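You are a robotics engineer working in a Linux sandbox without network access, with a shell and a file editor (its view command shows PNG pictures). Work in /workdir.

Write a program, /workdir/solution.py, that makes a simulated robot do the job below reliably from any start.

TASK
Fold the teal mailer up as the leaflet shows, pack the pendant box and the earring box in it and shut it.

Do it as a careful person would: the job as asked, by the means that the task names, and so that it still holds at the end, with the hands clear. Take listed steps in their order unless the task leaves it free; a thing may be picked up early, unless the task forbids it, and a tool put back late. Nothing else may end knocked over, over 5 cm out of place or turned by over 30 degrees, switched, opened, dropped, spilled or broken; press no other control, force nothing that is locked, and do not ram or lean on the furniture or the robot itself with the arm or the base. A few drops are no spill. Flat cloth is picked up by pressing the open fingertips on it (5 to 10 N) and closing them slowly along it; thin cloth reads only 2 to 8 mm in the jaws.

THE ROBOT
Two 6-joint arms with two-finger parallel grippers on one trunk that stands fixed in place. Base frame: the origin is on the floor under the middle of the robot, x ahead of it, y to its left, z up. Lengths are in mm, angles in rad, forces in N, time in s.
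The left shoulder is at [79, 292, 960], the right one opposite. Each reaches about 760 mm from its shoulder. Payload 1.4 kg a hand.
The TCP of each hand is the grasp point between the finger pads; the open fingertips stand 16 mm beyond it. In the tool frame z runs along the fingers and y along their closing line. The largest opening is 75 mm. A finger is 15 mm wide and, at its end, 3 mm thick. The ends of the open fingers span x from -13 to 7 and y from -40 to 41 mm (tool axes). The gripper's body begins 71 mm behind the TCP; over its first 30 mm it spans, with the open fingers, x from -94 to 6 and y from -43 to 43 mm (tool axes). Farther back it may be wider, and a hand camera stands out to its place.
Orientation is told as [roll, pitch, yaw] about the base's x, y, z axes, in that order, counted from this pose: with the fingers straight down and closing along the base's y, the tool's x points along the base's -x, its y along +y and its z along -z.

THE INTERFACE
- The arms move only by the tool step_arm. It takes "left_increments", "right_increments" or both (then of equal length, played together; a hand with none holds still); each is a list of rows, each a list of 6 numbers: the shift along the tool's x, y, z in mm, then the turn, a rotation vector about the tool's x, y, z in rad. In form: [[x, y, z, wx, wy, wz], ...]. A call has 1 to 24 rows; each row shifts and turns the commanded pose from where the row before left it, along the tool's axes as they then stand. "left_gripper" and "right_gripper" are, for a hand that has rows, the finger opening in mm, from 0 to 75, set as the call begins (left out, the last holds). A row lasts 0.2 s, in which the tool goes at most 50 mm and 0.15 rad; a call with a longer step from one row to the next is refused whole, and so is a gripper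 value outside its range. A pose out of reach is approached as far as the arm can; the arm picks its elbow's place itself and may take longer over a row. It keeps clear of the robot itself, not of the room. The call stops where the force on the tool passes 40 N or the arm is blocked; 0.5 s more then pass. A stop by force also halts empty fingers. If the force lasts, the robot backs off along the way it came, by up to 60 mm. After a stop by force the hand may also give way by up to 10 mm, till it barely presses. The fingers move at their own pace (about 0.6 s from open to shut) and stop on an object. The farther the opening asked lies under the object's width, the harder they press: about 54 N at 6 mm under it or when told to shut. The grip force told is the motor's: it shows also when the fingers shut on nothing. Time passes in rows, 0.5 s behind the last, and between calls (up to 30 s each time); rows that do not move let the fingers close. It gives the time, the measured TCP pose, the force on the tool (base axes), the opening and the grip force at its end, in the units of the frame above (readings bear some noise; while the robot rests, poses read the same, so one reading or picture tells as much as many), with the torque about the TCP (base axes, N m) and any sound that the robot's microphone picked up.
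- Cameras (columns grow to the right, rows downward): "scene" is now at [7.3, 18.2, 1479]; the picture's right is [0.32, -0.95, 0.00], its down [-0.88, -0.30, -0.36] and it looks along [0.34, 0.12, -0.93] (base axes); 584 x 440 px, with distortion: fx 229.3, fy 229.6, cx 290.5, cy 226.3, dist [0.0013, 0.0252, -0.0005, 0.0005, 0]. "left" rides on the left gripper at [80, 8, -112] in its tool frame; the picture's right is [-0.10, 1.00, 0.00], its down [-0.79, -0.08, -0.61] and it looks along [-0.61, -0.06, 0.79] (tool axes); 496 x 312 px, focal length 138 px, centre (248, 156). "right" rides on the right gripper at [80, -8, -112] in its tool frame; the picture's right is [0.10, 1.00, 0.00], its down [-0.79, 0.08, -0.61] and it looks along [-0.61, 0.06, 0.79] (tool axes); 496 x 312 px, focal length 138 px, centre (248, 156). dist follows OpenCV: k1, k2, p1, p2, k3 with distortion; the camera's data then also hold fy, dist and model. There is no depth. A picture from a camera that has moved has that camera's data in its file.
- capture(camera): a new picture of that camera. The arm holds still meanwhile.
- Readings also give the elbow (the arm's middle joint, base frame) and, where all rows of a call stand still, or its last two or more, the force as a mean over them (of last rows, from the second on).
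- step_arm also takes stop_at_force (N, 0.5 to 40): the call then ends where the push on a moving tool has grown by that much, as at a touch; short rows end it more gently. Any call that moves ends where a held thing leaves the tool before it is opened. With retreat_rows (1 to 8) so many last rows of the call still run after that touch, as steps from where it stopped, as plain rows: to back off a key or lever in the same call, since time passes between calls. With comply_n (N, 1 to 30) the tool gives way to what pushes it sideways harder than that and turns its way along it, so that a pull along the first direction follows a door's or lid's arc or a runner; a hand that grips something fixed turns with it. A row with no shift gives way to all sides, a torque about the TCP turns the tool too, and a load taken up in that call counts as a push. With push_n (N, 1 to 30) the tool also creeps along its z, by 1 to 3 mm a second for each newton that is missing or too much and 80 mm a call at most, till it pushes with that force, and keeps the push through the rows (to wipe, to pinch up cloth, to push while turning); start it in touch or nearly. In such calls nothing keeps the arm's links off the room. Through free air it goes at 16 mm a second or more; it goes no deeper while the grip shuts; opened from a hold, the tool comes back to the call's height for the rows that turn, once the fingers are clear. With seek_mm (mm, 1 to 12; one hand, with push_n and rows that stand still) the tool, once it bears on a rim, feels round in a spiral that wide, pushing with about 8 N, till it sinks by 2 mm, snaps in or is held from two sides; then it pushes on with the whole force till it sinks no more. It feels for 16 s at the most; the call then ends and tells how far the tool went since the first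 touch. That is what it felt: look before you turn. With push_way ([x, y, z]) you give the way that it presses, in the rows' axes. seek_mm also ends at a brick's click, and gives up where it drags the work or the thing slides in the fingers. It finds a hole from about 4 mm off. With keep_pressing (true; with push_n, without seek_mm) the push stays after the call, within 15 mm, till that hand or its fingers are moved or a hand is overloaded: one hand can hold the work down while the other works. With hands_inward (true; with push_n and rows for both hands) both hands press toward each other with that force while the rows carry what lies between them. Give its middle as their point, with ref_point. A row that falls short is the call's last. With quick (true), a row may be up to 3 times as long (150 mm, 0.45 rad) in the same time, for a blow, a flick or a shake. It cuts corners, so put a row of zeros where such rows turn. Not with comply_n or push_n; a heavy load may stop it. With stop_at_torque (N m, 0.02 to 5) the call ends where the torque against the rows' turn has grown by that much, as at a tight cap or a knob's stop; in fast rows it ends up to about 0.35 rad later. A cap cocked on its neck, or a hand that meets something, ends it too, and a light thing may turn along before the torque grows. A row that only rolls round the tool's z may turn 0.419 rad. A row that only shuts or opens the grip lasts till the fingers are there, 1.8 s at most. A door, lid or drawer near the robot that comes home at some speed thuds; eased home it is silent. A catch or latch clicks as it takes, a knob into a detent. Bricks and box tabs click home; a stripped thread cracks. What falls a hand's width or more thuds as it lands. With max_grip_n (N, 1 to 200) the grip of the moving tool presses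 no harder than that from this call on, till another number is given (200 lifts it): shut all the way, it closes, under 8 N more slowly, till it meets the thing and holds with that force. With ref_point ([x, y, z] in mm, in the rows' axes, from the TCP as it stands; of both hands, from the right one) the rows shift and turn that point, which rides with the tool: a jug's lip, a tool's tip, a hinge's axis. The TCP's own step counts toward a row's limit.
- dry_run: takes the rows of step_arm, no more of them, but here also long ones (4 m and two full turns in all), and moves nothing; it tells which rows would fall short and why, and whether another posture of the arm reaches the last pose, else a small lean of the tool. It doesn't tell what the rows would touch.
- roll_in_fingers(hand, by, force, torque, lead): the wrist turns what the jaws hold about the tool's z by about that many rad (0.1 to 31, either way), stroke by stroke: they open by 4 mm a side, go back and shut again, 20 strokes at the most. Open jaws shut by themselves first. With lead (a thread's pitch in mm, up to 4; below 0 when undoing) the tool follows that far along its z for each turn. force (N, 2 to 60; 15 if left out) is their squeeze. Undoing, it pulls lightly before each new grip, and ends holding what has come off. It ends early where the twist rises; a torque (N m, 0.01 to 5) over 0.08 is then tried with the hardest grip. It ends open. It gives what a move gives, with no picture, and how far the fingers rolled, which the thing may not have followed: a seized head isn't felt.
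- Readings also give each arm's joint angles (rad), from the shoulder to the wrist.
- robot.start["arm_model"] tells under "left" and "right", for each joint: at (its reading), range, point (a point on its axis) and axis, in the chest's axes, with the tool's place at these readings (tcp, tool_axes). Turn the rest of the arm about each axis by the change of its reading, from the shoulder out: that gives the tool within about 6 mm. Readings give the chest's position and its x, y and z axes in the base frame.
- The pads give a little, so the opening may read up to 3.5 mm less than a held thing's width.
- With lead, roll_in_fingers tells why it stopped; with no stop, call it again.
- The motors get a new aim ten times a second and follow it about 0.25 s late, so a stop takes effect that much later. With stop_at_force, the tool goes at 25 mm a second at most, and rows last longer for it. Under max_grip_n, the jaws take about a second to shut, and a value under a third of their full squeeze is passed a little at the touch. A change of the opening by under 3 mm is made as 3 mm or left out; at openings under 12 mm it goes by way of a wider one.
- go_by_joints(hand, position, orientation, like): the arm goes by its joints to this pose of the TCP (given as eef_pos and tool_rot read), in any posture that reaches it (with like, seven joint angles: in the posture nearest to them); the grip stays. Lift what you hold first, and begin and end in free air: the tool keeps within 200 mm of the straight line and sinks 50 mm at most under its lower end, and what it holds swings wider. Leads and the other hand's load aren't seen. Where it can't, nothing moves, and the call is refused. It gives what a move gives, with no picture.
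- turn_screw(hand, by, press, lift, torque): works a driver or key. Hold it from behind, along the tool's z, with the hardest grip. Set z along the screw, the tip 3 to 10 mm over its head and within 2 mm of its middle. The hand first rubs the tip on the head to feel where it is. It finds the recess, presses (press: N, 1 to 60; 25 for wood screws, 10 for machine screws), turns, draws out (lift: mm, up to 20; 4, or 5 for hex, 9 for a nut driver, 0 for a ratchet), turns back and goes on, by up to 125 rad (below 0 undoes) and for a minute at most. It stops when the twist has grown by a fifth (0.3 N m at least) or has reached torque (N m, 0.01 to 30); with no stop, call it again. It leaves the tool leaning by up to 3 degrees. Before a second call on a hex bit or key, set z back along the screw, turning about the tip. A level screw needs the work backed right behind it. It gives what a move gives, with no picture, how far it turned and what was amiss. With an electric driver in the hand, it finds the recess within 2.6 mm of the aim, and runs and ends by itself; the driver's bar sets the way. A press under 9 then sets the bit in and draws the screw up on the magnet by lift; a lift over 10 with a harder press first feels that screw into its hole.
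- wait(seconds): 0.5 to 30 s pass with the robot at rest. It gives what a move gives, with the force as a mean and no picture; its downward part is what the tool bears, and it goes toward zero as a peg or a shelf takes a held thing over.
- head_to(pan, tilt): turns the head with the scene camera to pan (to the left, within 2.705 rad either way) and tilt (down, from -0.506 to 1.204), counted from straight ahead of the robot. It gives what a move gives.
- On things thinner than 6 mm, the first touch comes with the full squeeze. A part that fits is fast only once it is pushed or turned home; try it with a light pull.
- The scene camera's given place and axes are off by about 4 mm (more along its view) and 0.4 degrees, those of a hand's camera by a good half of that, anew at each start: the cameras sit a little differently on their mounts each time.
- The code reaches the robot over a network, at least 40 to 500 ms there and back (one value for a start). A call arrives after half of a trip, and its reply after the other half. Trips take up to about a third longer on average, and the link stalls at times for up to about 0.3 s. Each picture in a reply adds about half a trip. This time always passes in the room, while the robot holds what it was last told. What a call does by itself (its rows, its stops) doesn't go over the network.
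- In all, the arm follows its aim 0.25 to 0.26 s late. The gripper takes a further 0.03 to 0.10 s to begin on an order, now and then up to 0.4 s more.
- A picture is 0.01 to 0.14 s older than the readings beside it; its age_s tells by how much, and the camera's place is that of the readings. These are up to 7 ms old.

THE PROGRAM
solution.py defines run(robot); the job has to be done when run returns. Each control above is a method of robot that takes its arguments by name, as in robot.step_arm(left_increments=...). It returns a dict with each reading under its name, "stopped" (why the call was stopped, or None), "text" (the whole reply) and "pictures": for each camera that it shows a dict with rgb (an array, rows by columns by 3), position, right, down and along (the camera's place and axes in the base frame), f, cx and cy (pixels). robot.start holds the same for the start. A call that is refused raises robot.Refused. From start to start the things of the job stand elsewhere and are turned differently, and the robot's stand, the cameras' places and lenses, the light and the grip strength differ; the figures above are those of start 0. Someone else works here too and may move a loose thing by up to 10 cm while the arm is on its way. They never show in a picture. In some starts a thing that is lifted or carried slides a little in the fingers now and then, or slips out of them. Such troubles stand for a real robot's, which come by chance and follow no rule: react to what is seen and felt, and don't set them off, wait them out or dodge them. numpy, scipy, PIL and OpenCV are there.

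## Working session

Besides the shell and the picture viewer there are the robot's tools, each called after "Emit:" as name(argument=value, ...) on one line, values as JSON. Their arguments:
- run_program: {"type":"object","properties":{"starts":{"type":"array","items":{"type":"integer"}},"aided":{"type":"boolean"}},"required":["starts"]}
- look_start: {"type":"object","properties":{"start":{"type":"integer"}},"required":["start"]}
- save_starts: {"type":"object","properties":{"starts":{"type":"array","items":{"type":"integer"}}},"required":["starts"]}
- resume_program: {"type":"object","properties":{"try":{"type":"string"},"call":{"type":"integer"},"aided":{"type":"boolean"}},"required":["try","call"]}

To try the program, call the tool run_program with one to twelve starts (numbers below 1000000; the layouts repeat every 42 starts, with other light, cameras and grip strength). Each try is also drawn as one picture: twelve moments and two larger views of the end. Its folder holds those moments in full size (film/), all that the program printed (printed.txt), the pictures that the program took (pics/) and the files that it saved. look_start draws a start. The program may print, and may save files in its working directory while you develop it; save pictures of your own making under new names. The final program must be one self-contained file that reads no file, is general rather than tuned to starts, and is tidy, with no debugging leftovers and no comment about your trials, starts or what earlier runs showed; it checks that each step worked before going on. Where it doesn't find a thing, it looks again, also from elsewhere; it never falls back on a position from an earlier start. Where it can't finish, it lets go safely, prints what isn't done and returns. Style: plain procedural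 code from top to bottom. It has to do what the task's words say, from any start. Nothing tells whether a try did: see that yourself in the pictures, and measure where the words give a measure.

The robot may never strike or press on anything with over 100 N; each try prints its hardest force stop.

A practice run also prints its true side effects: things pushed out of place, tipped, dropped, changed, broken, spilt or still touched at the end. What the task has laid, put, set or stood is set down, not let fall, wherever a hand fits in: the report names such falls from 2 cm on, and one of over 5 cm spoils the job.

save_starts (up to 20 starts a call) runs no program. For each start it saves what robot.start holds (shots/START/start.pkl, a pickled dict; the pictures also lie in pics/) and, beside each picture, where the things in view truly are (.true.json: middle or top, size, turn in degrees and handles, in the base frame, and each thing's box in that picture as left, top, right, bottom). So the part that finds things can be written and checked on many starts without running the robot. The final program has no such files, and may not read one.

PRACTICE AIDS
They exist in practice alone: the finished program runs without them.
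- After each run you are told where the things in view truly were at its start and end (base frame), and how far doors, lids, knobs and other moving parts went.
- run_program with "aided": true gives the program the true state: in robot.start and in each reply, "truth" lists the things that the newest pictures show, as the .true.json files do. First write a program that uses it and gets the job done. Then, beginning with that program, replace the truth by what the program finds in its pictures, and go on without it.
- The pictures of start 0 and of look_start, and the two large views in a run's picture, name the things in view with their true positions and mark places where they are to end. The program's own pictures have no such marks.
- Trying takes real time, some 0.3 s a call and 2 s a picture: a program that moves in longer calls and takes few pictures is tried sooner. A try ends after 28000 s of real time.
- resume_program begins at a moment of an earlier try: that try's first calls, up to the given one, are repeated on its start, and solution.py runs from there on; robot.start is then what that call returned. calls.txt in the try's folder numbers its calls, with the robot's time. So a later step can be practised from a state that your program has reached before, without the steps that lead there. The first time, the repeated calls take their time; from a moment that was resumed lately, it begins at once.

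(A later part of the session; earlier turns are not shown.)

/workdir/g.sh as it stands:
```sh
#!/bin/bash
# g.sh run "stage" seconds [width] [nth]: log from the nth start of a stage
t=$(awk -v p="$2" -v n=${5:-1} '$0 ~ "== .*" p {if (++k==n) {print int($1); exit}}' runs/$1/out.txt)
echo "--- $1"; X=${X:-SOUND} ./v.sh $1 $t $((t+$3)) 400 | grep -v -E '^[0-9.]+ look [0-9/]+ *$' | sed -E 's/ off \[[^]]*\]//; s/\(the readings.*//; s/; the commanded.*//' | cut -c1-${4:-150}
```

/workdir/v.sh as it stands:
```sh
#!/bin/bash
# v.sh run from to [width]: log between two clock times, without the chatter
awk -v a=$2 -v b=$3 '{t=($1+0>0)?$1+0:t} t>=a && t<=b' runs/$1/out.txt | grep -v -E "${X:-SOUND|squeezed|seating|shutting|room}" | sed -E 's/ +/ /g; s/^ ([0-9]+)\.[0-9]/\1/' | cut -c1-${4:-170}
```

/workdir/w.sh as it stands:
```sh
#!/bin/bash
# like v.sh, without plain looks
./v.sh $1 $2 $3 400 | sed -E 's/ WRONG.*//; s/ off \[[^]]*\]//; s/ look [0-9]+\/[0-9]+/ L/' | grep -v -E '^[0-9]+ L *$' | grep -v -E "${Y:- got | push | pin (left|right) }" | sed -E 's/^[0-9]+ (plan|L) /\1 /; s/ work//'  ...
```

```bash
cd /workdir; for s in 71 53 8 14; do echo -n "$s: "; awk '/ bite left/{n++} n==1' runs/083_start$s/out.txt | head -12 | grep -v SOUND | awk '/==/{exit} {print}' | sed -E 's/ +/ /g; s/\(the readings.*//; s/\|y.*\) / /; s/^ ?[0-9]+\.[0-9] //' | cut -c1-70 | tr '\n' '|'; echo; done; for s in 71 8 47; do echo -n "$s: "; awk '/ bite right/{n++} n==1' runs/083_start$s/out.txt | head -12 | grep -v SOUND | awk '/==/{exit} {print}' | sed -E 's/ +/ /g; s/\(the readings.*//; s/\|y.*\) / /; s/^ ?[0-9]+\.[0-9] //' | cut -c1-70 | tr '\n' '|'; echo; done; ls runs/083_start81/pics | head -3; ls runs/083_start81/film
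```

```text
71: bite left [ 0.9 21.6 -0.7 -0.4 39. ]| peek lfe 90 low 90 lwt 21 liw 35| peek fw 91 bw 85 lwt 94 liw 68|squeezed 8.7 34.0 (-91 0 16 [-3.3, 2.0, 0.7]| peek lwt 70 liw 110|seating 11.8 16.7 (-91 -3 14 [0.9, 6.7, 12.9]| peek lwt 79 liw 102|seating 9.3 16.5 (-93 -1 13 [5.1, -4.5, 4.6]|look 225/284 liw 100 |
53: bite left [ 0.5 22. 0.9 -0.2 38. ]| peek lfe 90 lbe 90 low 90 lwt 20 liw 39| peek fw 91 bw 84 lwt 80 liw 84|squeezed 8.6 26.2 (-89 1 13 [0.4, 0.7, -0.2]| peek lwt 70 liw 110|seating 12.2 17.7 (-91 -3 11 [2.2, 5.2, 12.5]| peek lwt 75 liw 106|seating 9.2 14.5 (-93 -2 8 [5.0, -3.6, 5.3]|seating 13.8 17.3 (-91 -4 8 [2.7, 7.1, 7.4]| peek lwt 77 liw 103|seating 9.5 14.8 (-93 -4 7 [5.1, -4.3, 2.1]|seating 13.8 18.5 (-92 -7 7 [4.0, 6.4, 8.3]|
8: bite left [ 1. 20.4 -0.1 -0.8 37.8]| peek lfe 90 lbe 90 low 90 lwt 21 liw 35| peek bw 85 lwt 93 liw 69|squeezed 8.7 36.3 (-89 -1 14 [2.1, -0.9, 5.9]| peek fw 89 lwt 69 liw 111|seating 12.1 19.1 (-91 -5 12 [0.4, 7.4, 12.3]| peek lwt 79 liw 101|seating 9.3 13.9 (-91 -4 10 [5.3, -4.1, 4.3]|
14: bite left [ 0.1 28.4 -1.4 0.7 38.1]| peek lfe 90 lbe 90 low 90 lwt 14 liw 44 llw 54 at 420,49,743,-79 t1| peek bw 68 lwt 32 liw 127 at 420,49,741,-79 t0|squeezed 8.7 29.5 (-91 3 18 [-0.4, 0.8, -0.1]| peek lwt 56 liw 124|seating 11.6 19.4 (-93 -3 15 [1.3, 5.8, 9.3]| peek lwt 58 liw 122|seating 9.5 15.6 (-93 -4 15 [5.9, -4.2, 4.7]| peek at 418,49,741,-78 t0|seating 12.4 19.1 (-92 -7 15 [1.3, 7.2, 7.5]|seating 10.0 18.8 (-93 -8 14 [7.5, -5.4, 1.6]| peek at 415,48,741,-77 t0|
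71: bite right [ 0.8 21.4 -0.6 0.1 38. ]| peek rfe 90 row 90 rwt 18 riw 36| peek rwt 98 riw 63 at 431,54,741,-81 t0|squeezed 9.3 10.7 (91 0 16 [1.5, -0.4, 4.4]| peek rwt 70 riw 110|seating 11.8 17.6 (92 -4 13 [3.3, -3.7, 12.8]| peek rwt 79 riw 102|seating 9.6 13.1 (94 -3 11 [3.5, 4.3, 7.3]|look 171/206 riw 100 WRONG lwt 81(91) liw 99(88)|
8: bite right [ 1. 21.6 0. -0.4 38.1]| peek rfe 90 rbe 90 row 90 rwt 20 riw 35| peek rwt 98 riw 63 at 404,39,741,-78 t0|squeezed 9.0 19.1 (90 4 16 [-1.0, -0.5, 3.0]| peek rwt 71 riw 109|seating 11.8 18.6 (90 1 13 [-1.6, -7.0, 14.1]| peek rwt 80 riw 101|look 162/186 WRONG lwt 81(91) liw 99(88)|
47: bite right [ 0.2 22.1 -0.2 1.2 37.9]| peek rfe 90 rbe 90 row 90 rwt 20 riw 36| peek rwt 94 riw 68|squeezed 8.8 19.1 (89 -1 15 [-2.7, -1.7, 1.9]| peek rwt 71 riw 109|seating 12.3 18.4 (89 -4 12 [-3.6, -7.8, 14.5]| peek rwt 80 riw 100|look 176/203 at 395,74,742,-86 t0 WRONG lwt 81(94) liw 99(85)|
000_left.json
000_left.png
000_right.json
00_0s.png
01_174s.png
02_464s.png
03_764s.png
04_861s.png
05_970s.png
06_1059s.png
07_1124s.png
08_1188s.png
09_1314s.png
10_1371s.png
11_1405s.png
```

```bash
cd /workdir; X='SOUND|plan' ./g.sh 083_start69 "fold the right back ear" 110 200; X='SOUND|plan' ./g.sh 083_start43 "fold the back wall" 75 200 2;  X='SOUND|plan' ./g.sh 083_start43 "fold the left back ear" 45 200; X='SOUND' ./g.sh 083_start14 "flatten the left" 75 200
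```

```text
--- 083_start69
588 look 230/275 fw 75 lfe 85 WRONG riw 17(13)
588 == 388 fold the right back ear
588 slide [429.4 61.9 -85.2] [435.9 72.4 -82.1] 0.0 14.7 14.5
629 look 132/144 WRONG liw 17(13)
636 pin right (131 16 0|y-159 l1>117) [-2.2, -1.8, 9.7] dz -2.5 roll 1.0
645 look 156/186 WRONG liw 17(13)
652 pin left (-135 -4 -0|y153 l5>144) [-3.0, -0.5, 11.6] dz -3.3 roll 0.7
654 look 199/249 at 435,74,741,-82 t0 WRONG liw 17(13)
656 look 220/253 at 431,66,741,-84 t0 WRONG liw 17(13) rwt -4(1)
681 look 160/174 WRONG liw 17(13)
689 pin left (-39 -11 2|y6 l30>-177) [-2.9, 1.2, 23.8] dz -3.7 roll -0.8
--- 083_start43
385 look 202/230 bw 44 l 1 WRONG riw 14(7)
385 == 209 fold the back wall
403 look 174/193 rwt -2 riw 10 
413 pin right (147 -19 2|y1 l27>1) [-4.4, -0.9, 25.3] dz -3.2 roll 0.1
420 look 142/172 rwt 1 
420 push left (-56 111 48|y80 l74>157) (-56 55 70|y50 l65>149) (-56 1 31|y38 l57>174)
436 got (-56 110 46|y81 l74>157)(-59 50 68|y51 l65>148)(-48 7 42|y36 l60>174) [3.9, 4.6, 8.6]
 peek bw 88 lbe -4 rbe -6 at 366,23,742,-52 t0
444 look 168/198 bw 80 
444 == 238 flatten the left lid wing
454 fork left [ 0.5 -48.6 -48.4 22.4 -6.6] (-103 61 122|y22 l39>-170) (-104 70 120|y-3 l43>165)
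--- 083_start43
531 == 294 slide the tray within reach
531 == 294 fold the left back ear
549 look 143/183 bw 66 lbe -7 WRONG lbe -3(-7)
560 pin right (75 10 3|y-180 l38>3) [-4.2, 0.7, 25.5] dz -3.1 roll 1.5
569 look 104/115 l -1 low 0 WRONG lbe -3(-7)
569 push left (-126 69 15|y44 l62>158) (-103 29 35|y87 l53>-155) (-58 43 28|y93 l26>-89)
--- 083_start14
497 look 233/314 bw 90 l 0 lbe -25 llw 13 rbe -25 WRONG tf -25(0) lbe 1(-25) llw 17(13)
497 == 262 flatten the left lid wing
497 plan left left lid wing work 8, same pin
508 look 141/195 WRONG tf -25(0) llw 38(13) riw 15(11)
508 fork left [ 0.1 -46. -45.9 35.6 0.9] (-110 27 114|y37 l45>-141) (-117 53 115|y-6 l44>175)
While trying to flatten the left lid wing: the left hand missed the left lid wing.
521 look 210/273 at 384,21,742,-71 t0 WRONG tf -24(0) llw 1(13) riw 15(11) rlw -11(0)
530 look 238/305 fw 80 bw 86 WRONG bw 91(86) tf -24(0) llw -1(13) rlw -11(0)
530 == 280 slide the tray within reach
530 slide [415.7 54.2 -79.4] [381.6 44.4 -76.2] -0.1 14.2 13.0
538 look 125/154 WRONG bw 91(86) tf -23(0) llw -1(13) rwt -3(1) rlw -11(0)
546 pin right (143 -6 -1|y-2 l3>20) [-1.7, -0.6, 10.4] dz -3.8 roll -0.9
551 look 116/156 WRONG llw -3(13) rwt -3(1) rlw -11(0)
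559 pin left (-129 16 3|y169 l25>165) [-3.3, 1.2, 13.1] dz -3.0 roll 1.3
560 look 186/247 at 389,38,741,-76 t0 WRONG llw -3(13) rwt -4(1) rlw -10(0)
564 look 183/246 at 419,44,742,-79 t0 WRONG llw -3(13) rwt -4(1) rlw -9(0)
```

```bash
cd /workdir; cat vision.py; cat rp.py
```

```text
from motion import *
from scipy.optimize import least_squares


# ---------------------------------------------------------------- seeing the mailer

def rim_samples():
    """Points along the panels' borders: panel, place, direction, and whether the card is cut there rather than creased."""
    rows = []
    for i, outline in enumerate(OUTLINE):
        for a, b in zip(outline, np.roll(outline, -1, 0)):
            count = int(np.linalg.norm(b - a) / 6)
            for p in a + (b - a) * (np.arange(count)[:, None] + 0.5) / max(count, 1):
                x, y, _ = flat = apply(FLAT[i], [*p, 0])
                joined = [j for j in range(len(NAMES)) if i == PARENT[j] or j == PARENT[i]]
                creased = any(depth_in(NAMES[j], apply(inv(FLAT[j]), flat)) > -0.2 for j in joined)
                if not (abs(x) < 13 and y < -110 or abs(x) > 220 and abs(y) < 13):
                    rows.append((i, *p, *unit(b - a), not creased))
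    rows = np.array(rows)
    return rows[:, 0].astype(int), rows[:, 1:3], rows[:, 3:5], rows[:, 5] > 0


def face_samples():
    grid = np.mgrid[3.5:190:14, -91:92:14].reshape(2, -1).T
    rows = [(i, *p) for i, name in enumerate(NAMES) for p in grid - [94 * (i == 0), 0] if depth_in(name, p) > 3]
    return np.array(rows)[:, 0].astype(int), np.c_[np.array(rows)[:, 1:], np.zeros(len(rows))]


RIM_PANEL, RIM_PLACE, RIM_WAY, RIM_CUT = rim_samples()
FACE_PANEL, FACE_PLACE = face_samples()


def project(view, camera, points):
    p = apply(inv(camera), points)
    return np.where(p[..., 2:] > 15, p[..., :2] / np.maximum(p[..., 2:], 1) * view['f'] + view['centre'], -999)


def rays(view, camera, pixels):
    xy = (pixels - view['centre']) / view['f']
    return unit(np.concatenate([xy, np.ones_like(xy[..., :1])], -1) @ camera[:3, :3].T)


def sample(image, pixels):
    """The picture's values at these pixels; zero outside it."""
    flat = np.asarray(pixels, np.float32).reshape(-1, 2)
    padded = np.resize(flat, (len(flat) // 1000 + 1, 1000, 2))
    values = cv2.remap(image, padded, None, cv2.INTER_LINEAR)
    return values.reshape((-1,) + image.shape[2:])[:len(flat)].reshape(pixels.shape[:-1] + image.shape[2:])


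def camera_of(view, x=None):
    """Where the camera truly stood, by the estimate x."""
    x = S['x'] if x is None else x
    name = view['name']
    seat = x[..., ARM[name] + 9 * (name in HANDS):][..., :6]
    seat = view['seat'] @ pose(Rotation.from_rotvec(np.radians(seat[..., 3:])).as_matrix(), seat[..., :3])
    return calibrated(name, view['q'], x)[..., 5, :, :] @ seat if name in HANDS else seat


def prepare(name, picture):
    """A picture made ready for measuring: its colours, how teal each pixel is, and where the robot does not hide the room."""
    rgb, f, centre = picture['rgb'], picture['f'], np.array([picture['cx'], picture['cy']])
    if 'dist' in picture:
        given, wanted = (np.array([[f, 0, centre[0]], [0, fy, centre[1]], [0, 0, 1]]) for fy in (picture['fy'], f))
        rgb = cv2.undistort(rgb, given, np.array(picture['dist']), None, wanted)
    colour = cv2.GaussianBlur(rgb.astype(np.float32), (0, 0), 0.6)
    red, green, blue = np.moveaxis(colour, 2, 0)
    teal = np.clip((np.minimum(green, 0.5 * (green + blue)) - red) / (colour.mean(2) + 14) * 3.5 - 0.45, 0, 1)
    told = pose(np.array([picture['right'], picture['down'], picture['along']]).T, picture['position'])
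    view = dict(name=name, f=f, centre=centre - 0.5, colour=colour, teal=teal, seat=told)
    if name in HANDS:
        seat = S['seat'].setdefault(name, inv(forward(name, S['q'][name])) @ told)
        S['q'][name] = inverse(name, told @ inv(seat))
        view.update(q=S['q'][name], seat=seat)
    camera = camera_of(view)
    view['grid'] = np.moveaxis(np.mgrid[1.5:rgb.shape[0]:4, 1.5:rgb.shape[1]:4][::-1], 0, 2)
    way = rays(view, camera, view['grid'])
    hidden = np.zeros(way.shape[:2], bool)
    for height in (823, 907):
        far = (height - camera[2, 3]) / (way[..., 2] + 1e-9)
        hidden |= (far > 0) & (camera[0, 3] + far * way[..., 0] < 180)
    for hand in HANDS:
        centres, radii, _ = body(hand, S['q'][hand], S['reply'][hand + '_width'])
        upper = np.linspace([80, 300 * SIDE[hand], 940], centres[0], 7)
        centres, radii = np.vstack([centres, upper]), np.r_[radii, np.full(len(upper), 38)]
        far = np.linalg.norm(centres - camera[:3, 3], axis=1)
        seen = far > radii + 40 * (hand == name)
        wide = np.arcsin((radii[seen] + (1.5 if hand == name else 7)) / (far[seen] + 7)) + 2.5 / f
        hidden |= (way @ unit(centres - camera[:3, 3])[seen].T > np.cos(wide)).any(2)
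    view['open'] = cv2.resize((~hidden).astype(np.float32), rgb.shape[1::-1])
    view['open'][:3] = view['open'][-3:] = view['open'][:, :3] = view['open'][:, -3:] = 0
    return view


def first_hit(frames, eye, way):
    """For rays (K, n, 3) from the eye into K shapes: which panel each meets first, and how far off (inf for none)."""
    back = inv(frames).astype(np.float32)
    start = apply(back, eye.astype(np.float32)).astype(np.float32)[:, :, None]
    way = way.astype(np.float32)[:, None] @ np.swapaxes(back[..., :3, :3], -1, -2)
    far = -start[..., 2] / (way[..., 2] + 1e-9)
    lines = BORDER.astype(np.float32)
    outside = ((start[..., :2] + far[..., None] * way[..., :2]) @ np.swapaxes(lines[..., :2], 1, 2) + lines[:, None, :, 2]).max(-1)
    far = np.where((outside < 1.2) & (far > 0), far, np.inf)
    return far.argmin(1), far.min(1)


def rim_in_view(view, camera, frames, chosen):
    """The chosen rim samples of K shapes as the camera sees them: their place on the panel, pixel, outward direction,
    weight (zero where hidden or not to be made out) and whether more card lies beyond them."""
    F, eye = frames[:, RIM_PANEL[chosen]], camera[:3, 3]
    place, way = RIM_PLACE[chosen], RIM_WAY[chosen]
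    along = (F[..., :3, :2] @ way[:, :, None])[..., 0]
    side = np.sign(((eye - F[..., :3, 3]) * F[..., :3, 2]).sum(-1))
    normal, outward = F[..., :3, 2] * side[..., None], np.cross(along, F[..., :3, 2])
    points = (F[..., :3, :2] @ place[:, :, None])[..., 0] + F[..., :3, 3] + CARD * normal
    pixel = project(view, camera, points)
    step, aside = project(view, camera, points + along) - pixel, project(view, camera, points + outward) - pixel
    out = unit(step[..., ::-1] * [1, -1])
    across = (aside * out).sum(-1)
    out *= np.sign(across)[..., None]
    far = np.linalg.norm(points - eye, axis=-1)
    within, beyond = (first_hit(frames, eye, rays(view, camera, pixel + reach * out)) for reach in (-2.5, 2 + 2.5 * view['f'] / far[..., None]))
    seen = (within[0] == RIM_PANEL[chosen]) & (beyond[1] > far - np.where(RIM_CUT[chosen], 3, 14)) & (beyond[0] != RIM_PANEL[chosen]) | (
        (within[0] == RIM_PANEL[chosen]) & np.isinf(beyond[1]))
    inner = np.isfinite(beyond[1])
    alike = np.abs((frames[np.arange(len(frames))[:, None], beyond[0], :3, 2] * normal).sum(-1)) > 0.9
    cut_shows = RIM_CUT[chosen] & ((outward * (eye - points)).sum(-1) / far * 3 * view['f'] / far > 0.9)
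    seen &= (~inner | ~alike | cut_shows) & (np.abs(across) > 0.15) & (sample(view['open'], pixel) > 0.9)
    weight = seen * np.minimum(np.linalg.norm(step, axis=-1) * 1.2, 1) * np.where(inner & ~cut_shows, 0.5, 1)
    return np.concatenate([place + 0 * side[..., None], CARD * side[..., None]], -1), pixel, out, weight, inner


def edge_marks(view, pixel, out, inner, reach):
    """How much the picture looks like the card's edge at each half pixel within reach of these pixels."""
    steps = np.arange(-reach - 2, reach + 2.1, 0.5)
    at = pixel[..., None, :] + steps[:, None] * out[..., None, :]
    aside = 1.3 * out[..., None, ::-1] * [1, -1]
    colour, teal = (sample(view[key], at + aside) + sample(view[key], at - aside) for key in ('colour', 'teal'))
    change = np.linalg.norm(colour[..., 6:-2, :] - colour[..., 2:-6, :], axis=-1)
    change /= change + 0.3 * colour[..., :-8, 1] + 25
    return 1.5 * change * teal[..., :-8] / 2 * (1 - np.minimum(teal[..., 7:-1], teal[..., 8:]) / 2 * np.where(inner, 0.25, 0.9)[..., None])


def fit(views, x, P):
    """The estimate and its covariance after fitting the card's edges in these views; x and P are those before."""
    start, tight, doubt = x, np.linalg.inv(P), P
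    everything = np.arange(len(RIM_PANEL))
    for trust in (0.002, 0.01, 0.05, 0.25, 1, 1):
        tried = x + np.vstack([np.zeros(SIZE), 0.02 * np.eye(SIZE)])
        frames = panels(tried)
        rows = []
        for view in views:
            cameras = camera_of(view, tried)
            place, pixel, out, weight, inner = (a[0] for a in rim_in_view(view, cameras[0], frames[:1], everything))
            seen = weight > 0
            F = frames[:, RIM_PANEL[seen]]
            points = (F[..., :3, :3] @ place[seen, :, None])[..., 0] + F[..., :3, 3]
            pixels = project(view, cameras, points)
            J = ((pixels[1:] - pixels[0]) * out[seen]).sum(-1).T / 0.02
            spread = np.sqrt(((J @ doubt) * J).sum(1) + 1.5)
            reach = int(np.clip(2.5 * spread.max(initial=0), 4, 26))
            steps = np.arange(-reach, reach + 0.1, 0.5)
            marks = edge_marks(view, pixel[seen], out[seen], inner[seen], reach)
            best = (marks * np.exp(-0.2 * (steps / spread[:, None]) ** 2)).argmax(1)
            near = np.maximum(marks - 0.75 * marks[np.arange(len(best)), best, None], 0) * (np.abs(steps - steps[best, None]) < 1.6)
            found = np.clip((marks[np.arange(len(best)), best] - 0.15) / 0.25, 0, 1)
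            noise = 0.5 + 0.6 * view['f'] / np.linalg.norm(points[0] - cameras[0, :3, 3], axis=1)
            rows.append(np.c_[J, near @ steps / (near.sum(1) + 1e-9), weight[seen], found, noise, RIM_PANEL[seen]])
        rows = np.vstack(rows)
        J, (miss, weight, found, noise, owner) = rows[:, :SIZE], rows[:, SIZE:].T
        left = miss * 0
        for _ in range(5):
            agree = found / (1 + (left / (1.2 * noise * trust ** -0.25)) ** 2) ** 2
            weighted = J.T * (trust * weight * agree / (2.5 * noise) ** 2)
            doubt = np.linalg.inv(tight + weighted @ J)
            step = doubt @ (weighted @ miss - tight @ (x - start))
            left = miss - J @ step
        x = x + step
    owner = owner.astype(int)
    return x, doubt, np.bincount(owner, weight, len(NAMES)), np.bincount(owner, weight * found * (np.abs(left) < 1.6 * noise), len(NAMES))


# The estimate's doubt at the start, what is added to it from look to look, and the outline of an open finger.
ARM_DOUBT = [1, 1.5, 1.5, 4, 2, 3, 12, 10, 6, 1.6, 1.6, 3, 0.25, 0.25, 0.25, *[0] * 6]
DOUBT = np.array([15, 15, 4, *[0.3] * 19, *ARM_DOUBT, *ARM_DOUBT, 3, 3, 5, 0.4, 0.4, 0.4])
ARM_WANDER = [*[0.03] * 6, *[0.1] * 3, *[0] * 6, 0.15, 0.25, 0.3, 0.45, 0.35, 0.35]
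WANDER = np.array([2.5, 2.5, 1.0, *[1.5] * 16, 0.1, 0.2, 0.2, *ARM_WANDER, *ARM_WANDER, *[0] * 6])
PLAY = [ARM[hand] + k for hand in HANDS for k in range(15, 21)]
FINGER_LINES = np.array([[(-36.5, 38.1, -26), (-9.8, 37.5, 9.7)], [(6, 40.5, 11.1), (6, 44.8, -12.9)], [(6, 44.8, -12.9), (6, 58.9, -46.3)]])


def pictures(names=('left', 'right', 'scene')):
    return [prepare(name, S['robot'].capture(camera=name)['pictures'][name]) for name in names]


def seat_camera(view):
    """Take a hand camera's true seat from the outline of the open fingers."""
    part = ARM[view['name']] + np.arange(9, 15)
    lines = np.vstack([FINGER_LINES, FINGER_LINES[:, ::-1] * [1, -1, 1]])
    points = np.concatenate(np.linspace(lines[:, 0], lines[:, 1], 8)[1:-1])
    ahead = points + np.tile(unit(lines[:, 1] - lines[:, 0]), (6, 1))

    def seen(seat, points):
        return project(view, view['seat'] @ twist(np.r_[seat[:3], np.radians(seat[3:])]), points)

    seat = np.zeros(6)
    for reach in (6, 4, 3):
        pixel = seen(seat, points)
        out = unit((seen(seat, ahead) - pixel)[:, ::-1] * [1, -1])
        steps = np.arange(-reach - 1, reach + 1.1, 0.25)
        light = sample(view['colour'], pixel[:, None] + steps[:, None] * out[:, None]).mean(-1)
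        rise, steps = light[:, 8:] - light[:, :-8], steps[4:-4]
        near = np.maximum(rise - 0.6 * rise.max(1, keepdims=True), 0) * (np.abs(steps - steps[rise.argmax(1), None]) < 1.6)
        edge = pixel + (near @ steps / (near.sum(1) + 1e-9))[:, None] * out
        weight = np.clip((rise.max(1) - 15) / 25, 0, 1)
        found = least_squares(lambda s: np.r_[((seen(s, points) - edge) * out).sum(1) * weight / 0.6, s / DOUBT[part]], seat, loss='soft_l1')
        seat = found.x
    return part, seat, np.linalg.inv(found.jac.T @ found.jac)


def family(name):
    """A panel and all that hang on it."""
    return [name] + [n for child in NAMES if BLANK[child][0] == name for n in family(child)]


def settled(name, x):
    """The angle of a crease that is known for good: those of a latched side with its ears, and the flaps of the shut lid."""
    if name.split()[0] in S['latched'] and 'wing' not in name:
        return 81 if 'top' in name else 99 if 'inner' in name else 90
    return 90 if BLANK[name][0] == 'lid' and x[SLOT['lid']] > 82 else None


def varied(x, names, figures):
    shapes = np.tile(x[:22], (len(figures), 1))
    shapes[:, [SLOT[name] for name in names]] = figures
    return shapes


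def locate(views, x, reach):
    """The mailer's place, within reach (mm, mm, degrees) of x, at which its panels cover the most teal."""
    def judge(figures):
        F = panels(x)[FACE_PANEL[::3]]
        points = apply(mailer(figures) @ inv(mailer(x)), (F[:, :3, :3] @ FACE_PLACE[::3, :, None])[..., 0] + F[:, :3, 3])
        return sum(sample(cover, project(view, camera_of(view, x), points)).mean(1) for view, cover in zip(views, covers))

    covers = [cv2.GaussianBlur((view['teal'] - 0.6) * view['open'] * (2 if view['name'] == 'scene' else 1), (0, 0), 2) for view in views]
    return np.r_[search(x[:3] - reach, x[:3] + reach, judge, int(500 + np.prod(reach) / 1000), 9)[0], x[3:]]


def merit(views, result):
    """How well a fit accounts for the edges and for the teal in these views."""
    x, _, seen, matched = result
    total = (matched - 0.4 * seen).sum()
    for view in views:
        camera, pixels = camera_of(view, x), view['grid'].reshape(-1, 2)
        far = first_hit(panels(x)[None], camera[:3, 3], rays(view, camera, pixels)[None])[1][0]
        scale = view['f'] / far[np.isfinite(far)]
        total += 0.15 * (sample(view['cover'], pixels[np.isfinite(far)]) * np.minimum(1.2 * scale, 1) / scale ** 2).sum()
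    return total


def card_marks(view):
    """For each pixel: how much it speaks for card there, or against it. Teal that may be a picture in the leaflet counts for nothing."""
    marks = (view['teal'] - 0.55) * view['open']
    if 'leaflet' in S['things']:
        (frame, half), camera = S['things']['leaflet'], camera_of(view)
        eye, way = apply(inv(frame), camera[:3, 3]) - [0, 0, half[2]], rays(view, camera, view['grid']) @ frame[:3, :3]
        printed = (np.abs(eye - way * eye[2] / (way[..., 2:] + 1e-9))[..., :2] < half[:2]).all(2) & (way[..., 2] < 0)
        marks = np.minimum(marks, 1 - cv2.resize(printed.astype(np.float32), marks.shape[::-1]))
    return marks


def limits(name):
    return (-70, 160) if 'ear' in name or 'wing' in name else (-45, 125) if name in ('lid', 'tuck flap') else (-4, 125)


def scan(views, x, names, steady=0.02):
    """The angles of these creases at which the card best matches the pictures, and how much that gains."""
    moving = [INDEX[n] for n in set(sum(map(family, names), []))]
    chosen, faces = np.flatnonzero(np.isin(RIM_PANEL, moving)), np.isin(FACE_PANEL, moving)
    thinned = len(chosen) // 70 + 1
    before = x[[SLOT[name] for name in names]]
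    grid = np.meshgrid(*[np.arange(*limits(name), 4 + 3 * (len(names) - 1)) for name in names])
    figures = np.vstack([before, np.reshape(grid, (len(names), -1)).T])
    frames = panels(varied(x, names, figures))
    marks = -steady * np.abs(figures - before).sum(1) - np.maximum(TABLE - 4 - card_points(frames)[..., 2].min(1), 0)
    F = frames[:, FACE_PANEL[faces]]
    points = (F[..., :3, :3] @ FACE_PLACE[faces, :, None])[..., 0] + F[..., :3, 3]
    rest = frames[:1].copy()
    rest[:, moving, :3, 3] = 1e6
    for view in views:
        camera = camera_of(view, x)
        _, pixel, out, weight, inner = rim_in_view(view, camera, frames, chosen[::thinned])
        marks += thinned * (weight * (np.minimum(edge_marks(view, pixel, out, inner, 1.5).max(-1), 0.55) - 0.25)).sum(1)
        way, teal = points - camera[:3, 3], sample(view['cover'], project(view, camera, points))
        before_card = np.isfinite(first_hit(rest, camera[:3, 3], unit(way).reshape(1, -1, 3))[1]).reshape(teal.shape)
        size = np.abs((unit(way) * F[..., :3, 2]).sum(-1)) * np.minimum(1.2 * view['f'] / np.linalg.norm(way, axis=-1), 1)
        marks += (size * np.minimum(teal, ~before_card)).sum(1)
    return np.r_[varied(x, names, figures[marks.argmax(), None])[0], x[22:]], marks.max() - marks[0]


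def estimate(views, loose=(), otherwise=None):
    """Bring the estimate up to date. The loose creases have been worked on and may stand anywhere;
    otherwise tells where creases would stand if the last step has failed."""
    def widened(names, by):
        return P + np.diag(np.isin(np.arange(SIZE), [SLOT[name] for name in names]) * by ** 2)

    def better(start, P, by=0):
        result = fit(views, np.r_[start[:22], x[22:]], P)
        return result if merit(views, result) > merit(views, best) + by else best

    for view in views:
        view['cover'] = card_marks(view)
    x, P = S['x'].copy(), S['P'].copy()
    x[PLAY] = P[PLAY] = P[:, PLAY] = 0
    P += np.diag(WANDER ** 2)
    P = widened([*loose, *(otherwise or ())], 8)
    best = fit(views, x, P)
    for reach in ([50, 50, 20], [130, 130, 50]):
        if best[3].sum() < (0.6 if reach[0] < 100 else 0.45) * best[2].sum() + 5:
            P = widened(['x', 'y', 'yaw', 'tilt'], 5)
            best = better(x, P)
            best = better(locate(views, x, np.array(reach)), P)
    if otherwise:
        failed = np.r_[varied(best[0], list(otherwise), [list(otherwise.values())])[0], x[22:]]
        best = better(scan(views, failed, [name for name in otherwise if 'top' not in name])[0], P)
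    for name in NAMES[1:]:
        if 'top' not in name and not settled(name, best[0]):
            names = [name, name.replace('outer', 'inner')][:1 + ('outer' in name and name in loose)]
            found, gain = scan(views, best[0], names)
            doubt = 0 if name in loose else 3
            if np.abs(found - best[0]).max() > 6 and gain > 0.5 + doubt / 2:
                wide = widened(names, 8)
                result = better(found, wide, doubt)
                best, P = result, P if result is best else wide
    S['x'], S['P'], S['seen'], S['matched'] = best
    S['x'][3:19] = [settled(name, S['x']) or angle(name) for name in NAMES[1:]]
"replay the estimates of logged runs with the present estimator: rp.py run... (env A,B: clock range)"
import sys, time
from logv import *
def groups(run):
    L=pickle.load(open('/workdir/runs/%s/log.pkl'%run,'rb')); out=[]; true={}
    for k,e in enumerate(L):
        if e['tag']=='pic': true.update({t['name'][12:]:t for t in e['truth'] or [] if t['name'].startswith('teal')})
        if e['tag']=='estimate':
            g=[L[k-1]]; j=k-2
            while j>=0 and L[j]['tag']=='pic' and L[j]['r']['clock']==g[0]['r']['clock'] and L[j]['cam'] not in [p['cam'] for p in g] and (g[0]['cam']!='left'): g.insert(0,L[j]); j-=1
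            out.append((g,e,dict(true),{t['name'][12:] for p in g for t in p['truth'] or []}))
    return out
def setup(run):
    f=sorted(glob.glob('/workdir/runs/%s/state_*.pkl'%run),key=lambda s:int(s.split('_')[-1][:-4]))[1]
    st=pickle.load(open(f,'rb')); S.update(load={},seat={},hold={},things=st['things'],edge=st['edge'],opening=st['opening'])
def true_x(true,x):
    x=x.copy()
    for n in NAMES[1:]:
        if n in true: x[SLOT[n]]=true[n]['now']
    return x
if __name__=='__main__':
  A,B=float(os.environ.get('A',0)),float(os.environ.get('B',1e9)); OLD=os.environ.get('OLD')
  for run in sys.argv[1:]:
    G=groups(run); setup(run); t0=time.time(); errs=[]; told={}; text=[]; x=None; last=None; saved=[]
    for k,(g,e,true,fresh_) in enumerate(G):
        clock=g[0]['r']['clock']
        if k<3 or clock<A:
            x,P,last=e['x'].copy(),e['P'],e['x']; x=true_x(true,x) if k>=2 else x
            if k<3: x[3:22]=0
            continue
        if clock>B: break
        prior=g[0]['x']; changed=np.abs(prior-last)>1e-6; x=np.where(changed,prior,x); last=e['x']
        other_=e.get('otherwise')
        if changed[SLOT['lid']] and changed[SLOT['tuck flap']]: other_={'lid':50,'tuck flap':50}
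        for s in HANDS:
            if changed[SLOT[s+' outer wall']] and changed[SLOT[s+' inner wall']] and true[s+' wall top']['now']<70: other_=dict(zip(family(s+' outer wall'),(51,53,55)))
        if OLD: x=e['x']
        else:
            views=[view_of(p,x) for p in g]; S['P']=P; saved.append((clock,x.copy(),P.copy()))
            estimate(views,e['loose'],other_); x,P=S['x'].copy(),S['P']
        for n in NAMES[1:]:
            if n in fresh_ and 'top' not in n and not covered(n,true_x(true,x)):
                d=x[SLOT[n]]-true[n]['now']
                if 'inner' in n: m=n.replace('inner wall','wall top'); d+=x[SLOT[m]]-true.get(m,{'now':0})['now']
                errs.append((INDEX[n],d))
                if abs(d)>11 and abs(d-told.get(n,0))>11: text.append('%d %s %.0f(%.0f)'%(clock,short(n),x[SLOT[n]],true[n]['now'])); told[n]=d
                elif abs(d)<6 and told.pop(n,None): text.append('%d %s ok'%(clock,short(n)))
    d=np.abs(np.array(errs)[:,1])
    if saved: pickle.dump(saved,open('/workdir/tmp/rp_%s.pkl'%run,'wb'))
    print(run,'n%d >5:%.1f%% >11:%.1f%% >25:%.1f%% %ds:'%(len(d),*[100*(d>t).mean() for t in (5,11,25)],time.time()-t0),', '.join(text)[:int(os.environ.get('W',600))],flush=True)
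```

```bash
cd /workdir; for s in 14 17 43 69 81 47 71 8 53 32 23; do echo -n "$s: "; python3 - $s <<'E'
import re,sys
told={};out=[]
for l in open('/workdir/runs/083_start%s/out.txt'%sys.argv[1]):
    if ' look ' not in l: continue
    t=l.split()[0].split('.')[0]
    w={m[0]:(int(m[1]),int(m[2])) for m in re.findall(r'(\w+) (-?\d+)\((-?\d+)\)',l.split('WRONG')[1])} if 'WRONG' in l else {}
    for k,(e,v) in w.items():
        if k in('lwt','rwt','liw','riw'): continue
        if abs(e-v)>11 and abs(e-v-told.get(k,0))>11: out.append('%s %s %d(%d)'%(t,k,e,v)); told[k]=e-v
print(', '.join(out)[:400])
E
done; cat logv.py | head -40
```

```text
14: 497 tf -25(0), 497 lbe 1(-25), 508 llw 38(13), 521 llw 1(13)
17: 
43: 521 lbe -3(-18), 1342 llw 39(7)
69: 1048 llw -3(13)
81: 157 row 97(0), 189 row 134(0), 319 rfe -4(-38), 533 llw -19(-5), 780 l -13(0), 780 rlw 78(0), 1265 low 71(51), 1365 lbe 85(71), 1404 rlw -56(0)
47: 1421 llw 110(90)
71: 433 tf -25(0), 518 l 33(0), 536 bw 55(72), 552 rbe -6(-19), 571 rlw 15(0), 681 l 19(0)
8: 
53: 600 fw 23(86), 1150 row 45(31), 1358 tf 95(0), 1390 tf 49(0)
32: 661 row 20(0), 1499 tf 28(0)
23: 486 rlw -62(0), 519 tf 59(0), 575 rlw -15(0), 753 lfe -3(13), 1001 fw 58(74), 1001 bw 120(70), 1001 low 111(46), 1037 bw 118(85), 1051 fw 108(74), 1051 low 58(40), 1051 rlw -66(-1), 1086 row 84(0), 1104 fw 58(74), 1104 tf 47(0), 1104 llw 66(0), 1138 low 96(40), 1193 low 63(40), 1193 llw 84(0), 1193 row 19(0), 1193 rlw 15(0), 1238 row 70(0), 1278 bw 109(89), 1323 low 96(40), 1492 row 50(0), 1501 ro
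"views from a run's log"
from off import *
def load_views(run):
    L=pickle.load(open('/workdir/runs/%s/log.pkl'%run,'rb'))
    out=[]; est=[e for e in L if e['tag']=='estimate']
    S.update(load={},seat={},things={},hold={})
    true={}
    for e in L:
        if e['tag']=='pic': true.update({t['name']:t for t in e['truth'] or [] if t['name'] not in true})
    return L,est,true
def view_of(e,x):
    S['x']=x.copy(); S['q']=dict(e['q']); S['seat']=dict(e['seat']); S['reply']=e['r']
    v=prepare(e['cam'],e['pic']); v['truth']={t['name']:t for t in e['truth'] or []}; return v
```

```bash
cd /workdir; Y=' got | push |squee|seating' ./w.sh 083_start23 900 1130 120 | cut -c1-900; echo; X='SOUND' ./v.sh 083_start42 120 135 250 | head -12; X='SOUND' ./v.sh 083_start69 60 130 200 | head -16
```

```text
908 pin right (35 -4 0|y89 l11>-94) [-0.9, -1.1, 19.5] dz -2.9 roll -0.5 |  peek lfe 89 low 90 liw 17 | L lfe 86 low 46 | 
932 == 516 roll the left wall | plan left back wall -15 pin 14 | plan left back wall -17 pin 14 | plan left back wall -22 pin 14 | plan left back wall -11 pin 14 | plan left back wall 2 pin 14 | plan left back wall 5 pin 14 | plan left back wall -4 pin 14 | plan left back wall 0 pin 14 | plan left back wall -21 pin 14 | plan left back wall 9 pin 14 | 932 slide [420. 10. -78.] [431.8 24.4 -83.9] 1.8 14.7 -7.8 | 976 pin right (132 1 -0|y20 l1>137) [-3.3, -1.6, 11.8] dz -2.7 roll -0.7 | While trying to roll the left wall: no free way for the left hand. | 1001.8 L bw 70 at 457,37,790,-90 t69 | 
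1001.8 == 538 roll the left wall | 1001.8 plan left front wall 14 pin 13 | 1017.1 L | 1028.1 pin right (144 1 -4|y-2 l14>7) [-4.2, 0.5, 24.2] dz -7.6 roll -1.6 | 1037.2 L bw 85 at 471,37,793,-90 t85 |  peek bw 93 l 5 low 40 at 502,51,799,-97 t98 | 1051.5 L l 1 at 497,52,795,-97 t93 | 1051.5 plan left left inner wall -50 pin -8 | 1051.5 plan left left inner wall -50 pin -2 | 1051.5 plan left left inner wall -50 pin -7 | 1051.5 plan left left inner wall -51 pin -1 | 1051.5 plan left left inner wall -20 pin -1 | 1051.5 plan left left inner wall -19 pin -1 | 1051.5 plan left left inner wall -19 pin -3 | 1051.5 plan left left inner wall -20 pin -1 | 1051.5 plan left left inner wall -19 pin -1 | 1051.5 plan left left inner wall -19 pin -2 | 1051.5 plan left left inner wall -20 pin -2 | 1051.5 plan left left inner wall -19 pin -2 | 1051.5 slide [400. 65. -58.] [491.2 60.7 -76.9] 3.8 1.4 -45.1 |
1104.2 == 577 roll the left wall | 
1104.2 == 577 flatten the left lid wing | 1104.2 plan left left lid wing -107 pin -18 | 1104.2 plan left left lid wing -107 pin -18 | 1104.2 plan left left lid wing -109 pin -22 | 1104.2 plan left left lid wing -110 pin -18 | 1104.2 plan left left lid wing -27 pin -18 | 1104.2 plan left left lid wing -30 pin -22 | 1104.2 plan left left lid wing -31 pin -17 | 1104.2 plan left left lid wing -24 pin -18 | 1104.2 plan left left lid wing -27 pin -19 | 1104.2 plan left left lid wing -26 pin -17 | 1104.2 plan left left lid wing -25 pin -18 | 1104.2 plan left left lid wing -30 pin -20 | 1104.2 slide [420. 45. -69.] [507.2 49.2 -82.9] 9.8 -19.0 -43.5 | While trying to flatten the left lid wing: the hands cannot slide the mailer. | 

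122 look 216/248 at 347,63,742,-63 t0 
126 stopped: None ['left hand out of reach, approached as far as the arm can: row 5 (row 5: the arm would meet the other arm; short by 5.0 mm and 0.017 rad)'] [-0.5, -3.6, 33.7] [1.1, 0.6, -0.1]
While trying to slide the blank within reach: a pose was out of reach.
129 stopped: None ['right hand out of reach, approached as far as the arm can: row 1 (row 1: the arm would meet the other arm; short by 12.0 mm and 0.017 rad)'] [-3.0, -2.9, 27.3] [0.5, -0.5, -0.8]
129 look 220/265 at 357,60,742,-62 t0 
133 stopped: None ['left hand out of reach, approached as far as the arm can: row 5 (row 5: the arm would meet the other arm; short by 10.0 mm and 0.035 rad)'] [1.6, -5.7, 31.7] [0.2, 0.7, -0.8]
While trying to slide the blank within reach: a pose was out of reach.
73 pin right (54 -38 3|y82 l41>-96) [-1.5, -1.4, 12.2] dz -3.3 roll 1.2
82 pin left (-15 152 2|y-58 l1>123) [-0.1, 0.9, 11.5] dz -0.2 roll 0.0
86 look 188/216 at 410,113,741,-19 t0 off [ 1.7 -1.3 -0.9] 
90 stopped: None ["right hand out of reach, approached as far as the arm can: row 12 (row 12: the arm would meet the robot's body; short by 3.0 mm and 0.07 rad)"] [-5.5, 6.4, 10.5] [3.4, -0.8, 15.4]
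While trying to slide the blank within reach: a pose was out of reach.
94 look 206/238 at 399,85,742,-39 t0 
104 stopped: None ['right hand out of reach, approached as far as the arm can: row 6 (row 6: the arm would meet the other arm; short by 6.0 mm and 0.052 rad)'] [2.2, -0.8, 0.4] [-1.7, -1.3, 0.6]
While trying to slide the blank within reach: a pose was out of reach.
108 look 171/178 off [ 4.4 -1.4 -0.5] 
116 == 73 slide the blank within reach
116 slide [401.6 56.1 -68.2] [402.9 69.4 -53.8] 0.0 14.0 14.7
```

```bash
cd /workdir; Y=' got | push |squee|seating' ./w.sh 083_start53 1000 1200 130 | cut -c1-900; echo; Y=' got | push |squee|seating' ./w.sh 083_start32 330 1000 110 | cut -c1-520
```

```text
 peek lwt 70 liw 110 |  peek lwt 75 liw 106 |  peek lwt 77 liw 103 |  peek at 423,41,742,-87 t0 | 1024.3 L l -2 lwt 76 | 1024.3 L | 
1024.3 == 559 roll the right wall | 1039.3 L | 1039.3 plan right right outer wall 9 pin 15 | 1052.3 L | 1061.0 pin left (-91 1 65|y0 l2>106) [-4.9, 3.2, 8.7] dz -0.7 roll -1.4 | 1068.0 L bw 88 lwt 81 liw 98  |  peek lwt 86 liw 93 rfe 90 rbe 90 row 90 riw 15 at 425,41,742,-87 t0 | 1083.4 L rfe 87 rbe 84 row 47 | 
1083.4 == 592 roll the right wall | 1083.4 plan right right inner wall -26, same pin | 1083.4 plan right right inner wall -5 pin 14 | 1093.3 L | 1102.3 pin left (-108 -3 62|y1 l15>-179) [0.4, 2.6, 15.9] dz -2.8 roll 0.1 | 1107.2 L lwt 90 at 425,43,766,-87 t15 | While trying to roll the right wall: the mailer has been moved. | 1112.6 L liw 89 row 43 at 427,47,741,-85 t0 | 1126.2 L | 
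1126.2 == 618 roll the right wall | 1126.2 plan right right inner wall -5 pin 13 | 1136.5 L | 1144.3 pin left (-101 -10 64|y1 l17>179) [0.4, 0.2, 13.2] dz -1.1 roll -0.3 | 1150.2 L row 31 rwt -2 riw 10 at 427,50,763,-85 t13 | While trying to roll the right wall: the mailer has been moved. | 1155.7 L at 428,52,741,-83 t0 | 1163.1 L | 
1163.1 == 640 roll the right wall | 1166.5 L | 1166.5 plan right right outer wall -7 pin 14 | 1166.5 plan right right outer wall -3 pin 14 | 1166.5 plan right right outer wall -1 pin 14 | 1166.5 plan right right outer wall -0 pin 14 | 1166.5 plan right right outer wall -2 pin 14 | 1166.5 plan right right outer wall -1 pin 14 | 1166.5 plan right right outer wall -2 pin 14 | 1166.5 plan right right outer wall -2 pin 14 | 1166.5 plan right right outer wall -2 pin 14 | 1166.5 plan right right outer wall -2 pin 14 | 1166.5 plan right right outer wall -1 pin 14 | 1166.5 plan right right outer wall 1 pin 14 | 1166.5 plan right right outer wall -1 pin 14 | 1166.5 plan right right outer wall -5 pin 14 | 1166.5 plan right right outer wall -4 pin 14 | 

363 pin right (138 -16 3|y-172 l1>128) [0.8, -0.6, 10.7] dz 0.1 roll 0.4 | 373 pin left (-123 54 1|y-19 l2>-168) [2.3, -0.4, 5.3] dz -1.4 roll 0.8 | L rfe -2 at 310,99,741,-75 t0  | L at 311,104,741,-58 t0  | L at 313,106,741,-53 t0 | plan right front wall -2 pin 7 | plan right front wall -7 pin 9 | plan right front wall -7 pin 6 | 428 pin left (-55 29 1|y81 l36>84) [4.3, -1.0, 31.8] dz -4.9 roll -1.3 |  peek fw 143 lfe -18 rfe -12 | L fw 84 lfe -7 rfe -1 | 
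456 == 281 fold the back wall | plan left lid 1 pin 5 | plan left lid 2 pin 5 | 490 pin right (57 -6 -7|y93 l35>-87) [-3.5, -4.1, 34.7] dz -11.5 roll 0.3 | While trying to fold the back wall: the right hand missed the card. | L at 302,93,742,-53 t0 | 
502 == 303 fold the back wall | plan left lid 2 pin 3 | 521 pin right (45 22 -6|y89 l45>-91) [0.7, 0.2, 25.3] dz -12.6 roll -0.1 | While trying to fold the back wall: the right hand missed the card. | L at 294,87,741,-53 t0 | 
532 == 322 fold the back wall | plan left lid 8 pin 5 | 555 pin right (72 -6 -0|y-2 l37>2) [-1.3, -3.9, 27.9] dz -5.8 roll -2.0 | 564 stopped: stopped in row 19 (left hand): the arm was blocked; the commanded pose is now the measured one [] | While trying to fold the back wall: a hand met something. | L rwt -2 riw 12 | 
580 == 344 fold the back wall | plan left lid 8 pin 6 | 600 pin right (74 -5 1|y-0 l37>3) [-2.1, -2.6, 27.7] dz -5.7 roll -1.6 | L rwt -4 riw 6 |  peek bw 96 l 7 at 296,87,741,-54 t0 | L bw 46 l 1 | 
626 == 369 fold the back wall | plan left lid 4 pin -11 | plan left lid 5 pin -10 | plan left lid 4 pin -14 | plan left lid 5 pin -12 | plan left lid -7 pin -13 | plan left lid 0 pin -11 | plan left lid -1 pin -13 | plan left lid -7 pin -13 | plan left lid -10 pin -12 | plan left lid 3 pin -13 | plan left lid -5 pin -12 | plan left lid 2 pin -15 | plan left lid 4 pin -12 | plan left lid 3 pin -13 | plan left lid 4 pin -12 | While trying to fold the back wall: the hands cannot get at the lid. | L bw 43 rwt -1 riw 12
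677 == 380 fold the back wall | plan left lid 4 pin -24 | plan left lid 3 pin -23 | plan left lid 3 pin -25 | plan left lid 3 pin -25 | plan left lid -2 pin -23 | plan left lid 2 pin -23 | plan left lid -18 pin -24 | plan left lid -2 pin -24 | plan left lid -6 pin -24 | 677 slide [375. 66.1 -49. ] [313.6 69.7 -52.3] -11.2 7.0 6.7 | 720 pin right (73 -3 2|y179 l3>25) [-2.4, -1.5, 9.4] dz -1.3 roll 1.0 | 733 pin left (-125 33 4|y-65 l32>119) [2.0, -0.3, 12.3] dz -1.6 roll 1.6 | L at 321,72,741,-53 t0  | L bw 40 lbe -
808 == 443 flatten the left lid wing | plan left left lid wing 8 pin 14 | 808 slide [352.4 41.4 -78.6] [310.6 57.5 -73.9] -6.3 14.1 12.4 | L fw 74 | 831 pin right (133 -8 -3|y-4 l3>60) [-3.8, -2.0, 12.1] dz -6.0 roll -2.2 | 844 pin left (-134 13 0|y157 l21>153) [-5.2, 7.6, 25.7] dz -4.5 roll 0.9 | L fw 73 rfe -11 at 341,61,741,-67 t0 | L lbe -20 at 360,46,741,-75 t0 | plan left left lid wing 7 pin 15 | L lbe -17 rfe -1 | 875 pin right (135 -1 -1|y11 l3>124) [-3.4, -1.7, 20.3] dz -3.7 roll -2.1 | L bw 80 | 885 fork 
901 == 504 slide the tray within reach | 901 slide [369.4 42.7 -85. ] [360.4 43.4 -80.8] -0.1 14.2 14.7 | 922 pin right (125 -1 1|y171 l11>-2) [-1.6, 0.7, 7.8] dz -2.8 roll 1.0 | 937 pin left (-129 -18 0|y140 l2>-50) [0.9, -0.1, 14.3] dz -2.2 roll -0.3 | L at 370,43,741,-81 t0 | 
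945 == 538 slide the tray within reach | 945 slide [381. 51.4 -88. ] [370.6 49. -91. ] 0.0 14.7 14.7 | 957 pin right (129 -2 1|y-172 l1>37) [-0.7, -1.8, 9.2] dz -1.6 roll -0.1 | 966 pin left (-131 -18 -0|y142 l2>-47) [1.2, -0.2, 14.4] dz -3.4 roll -0.2 | L at 377,48,742,-89 t0  | 
975 == 568 slide the tray within reach | 
975 == 568 fold the left back ear | plan left left back ear 7 pin 12 | L bw 77  | 991 pin right (76 -5 0|y-169 l34>17) [-3.5, -0.2, 25.6] dz -5.9 roll 2.8 | 
```

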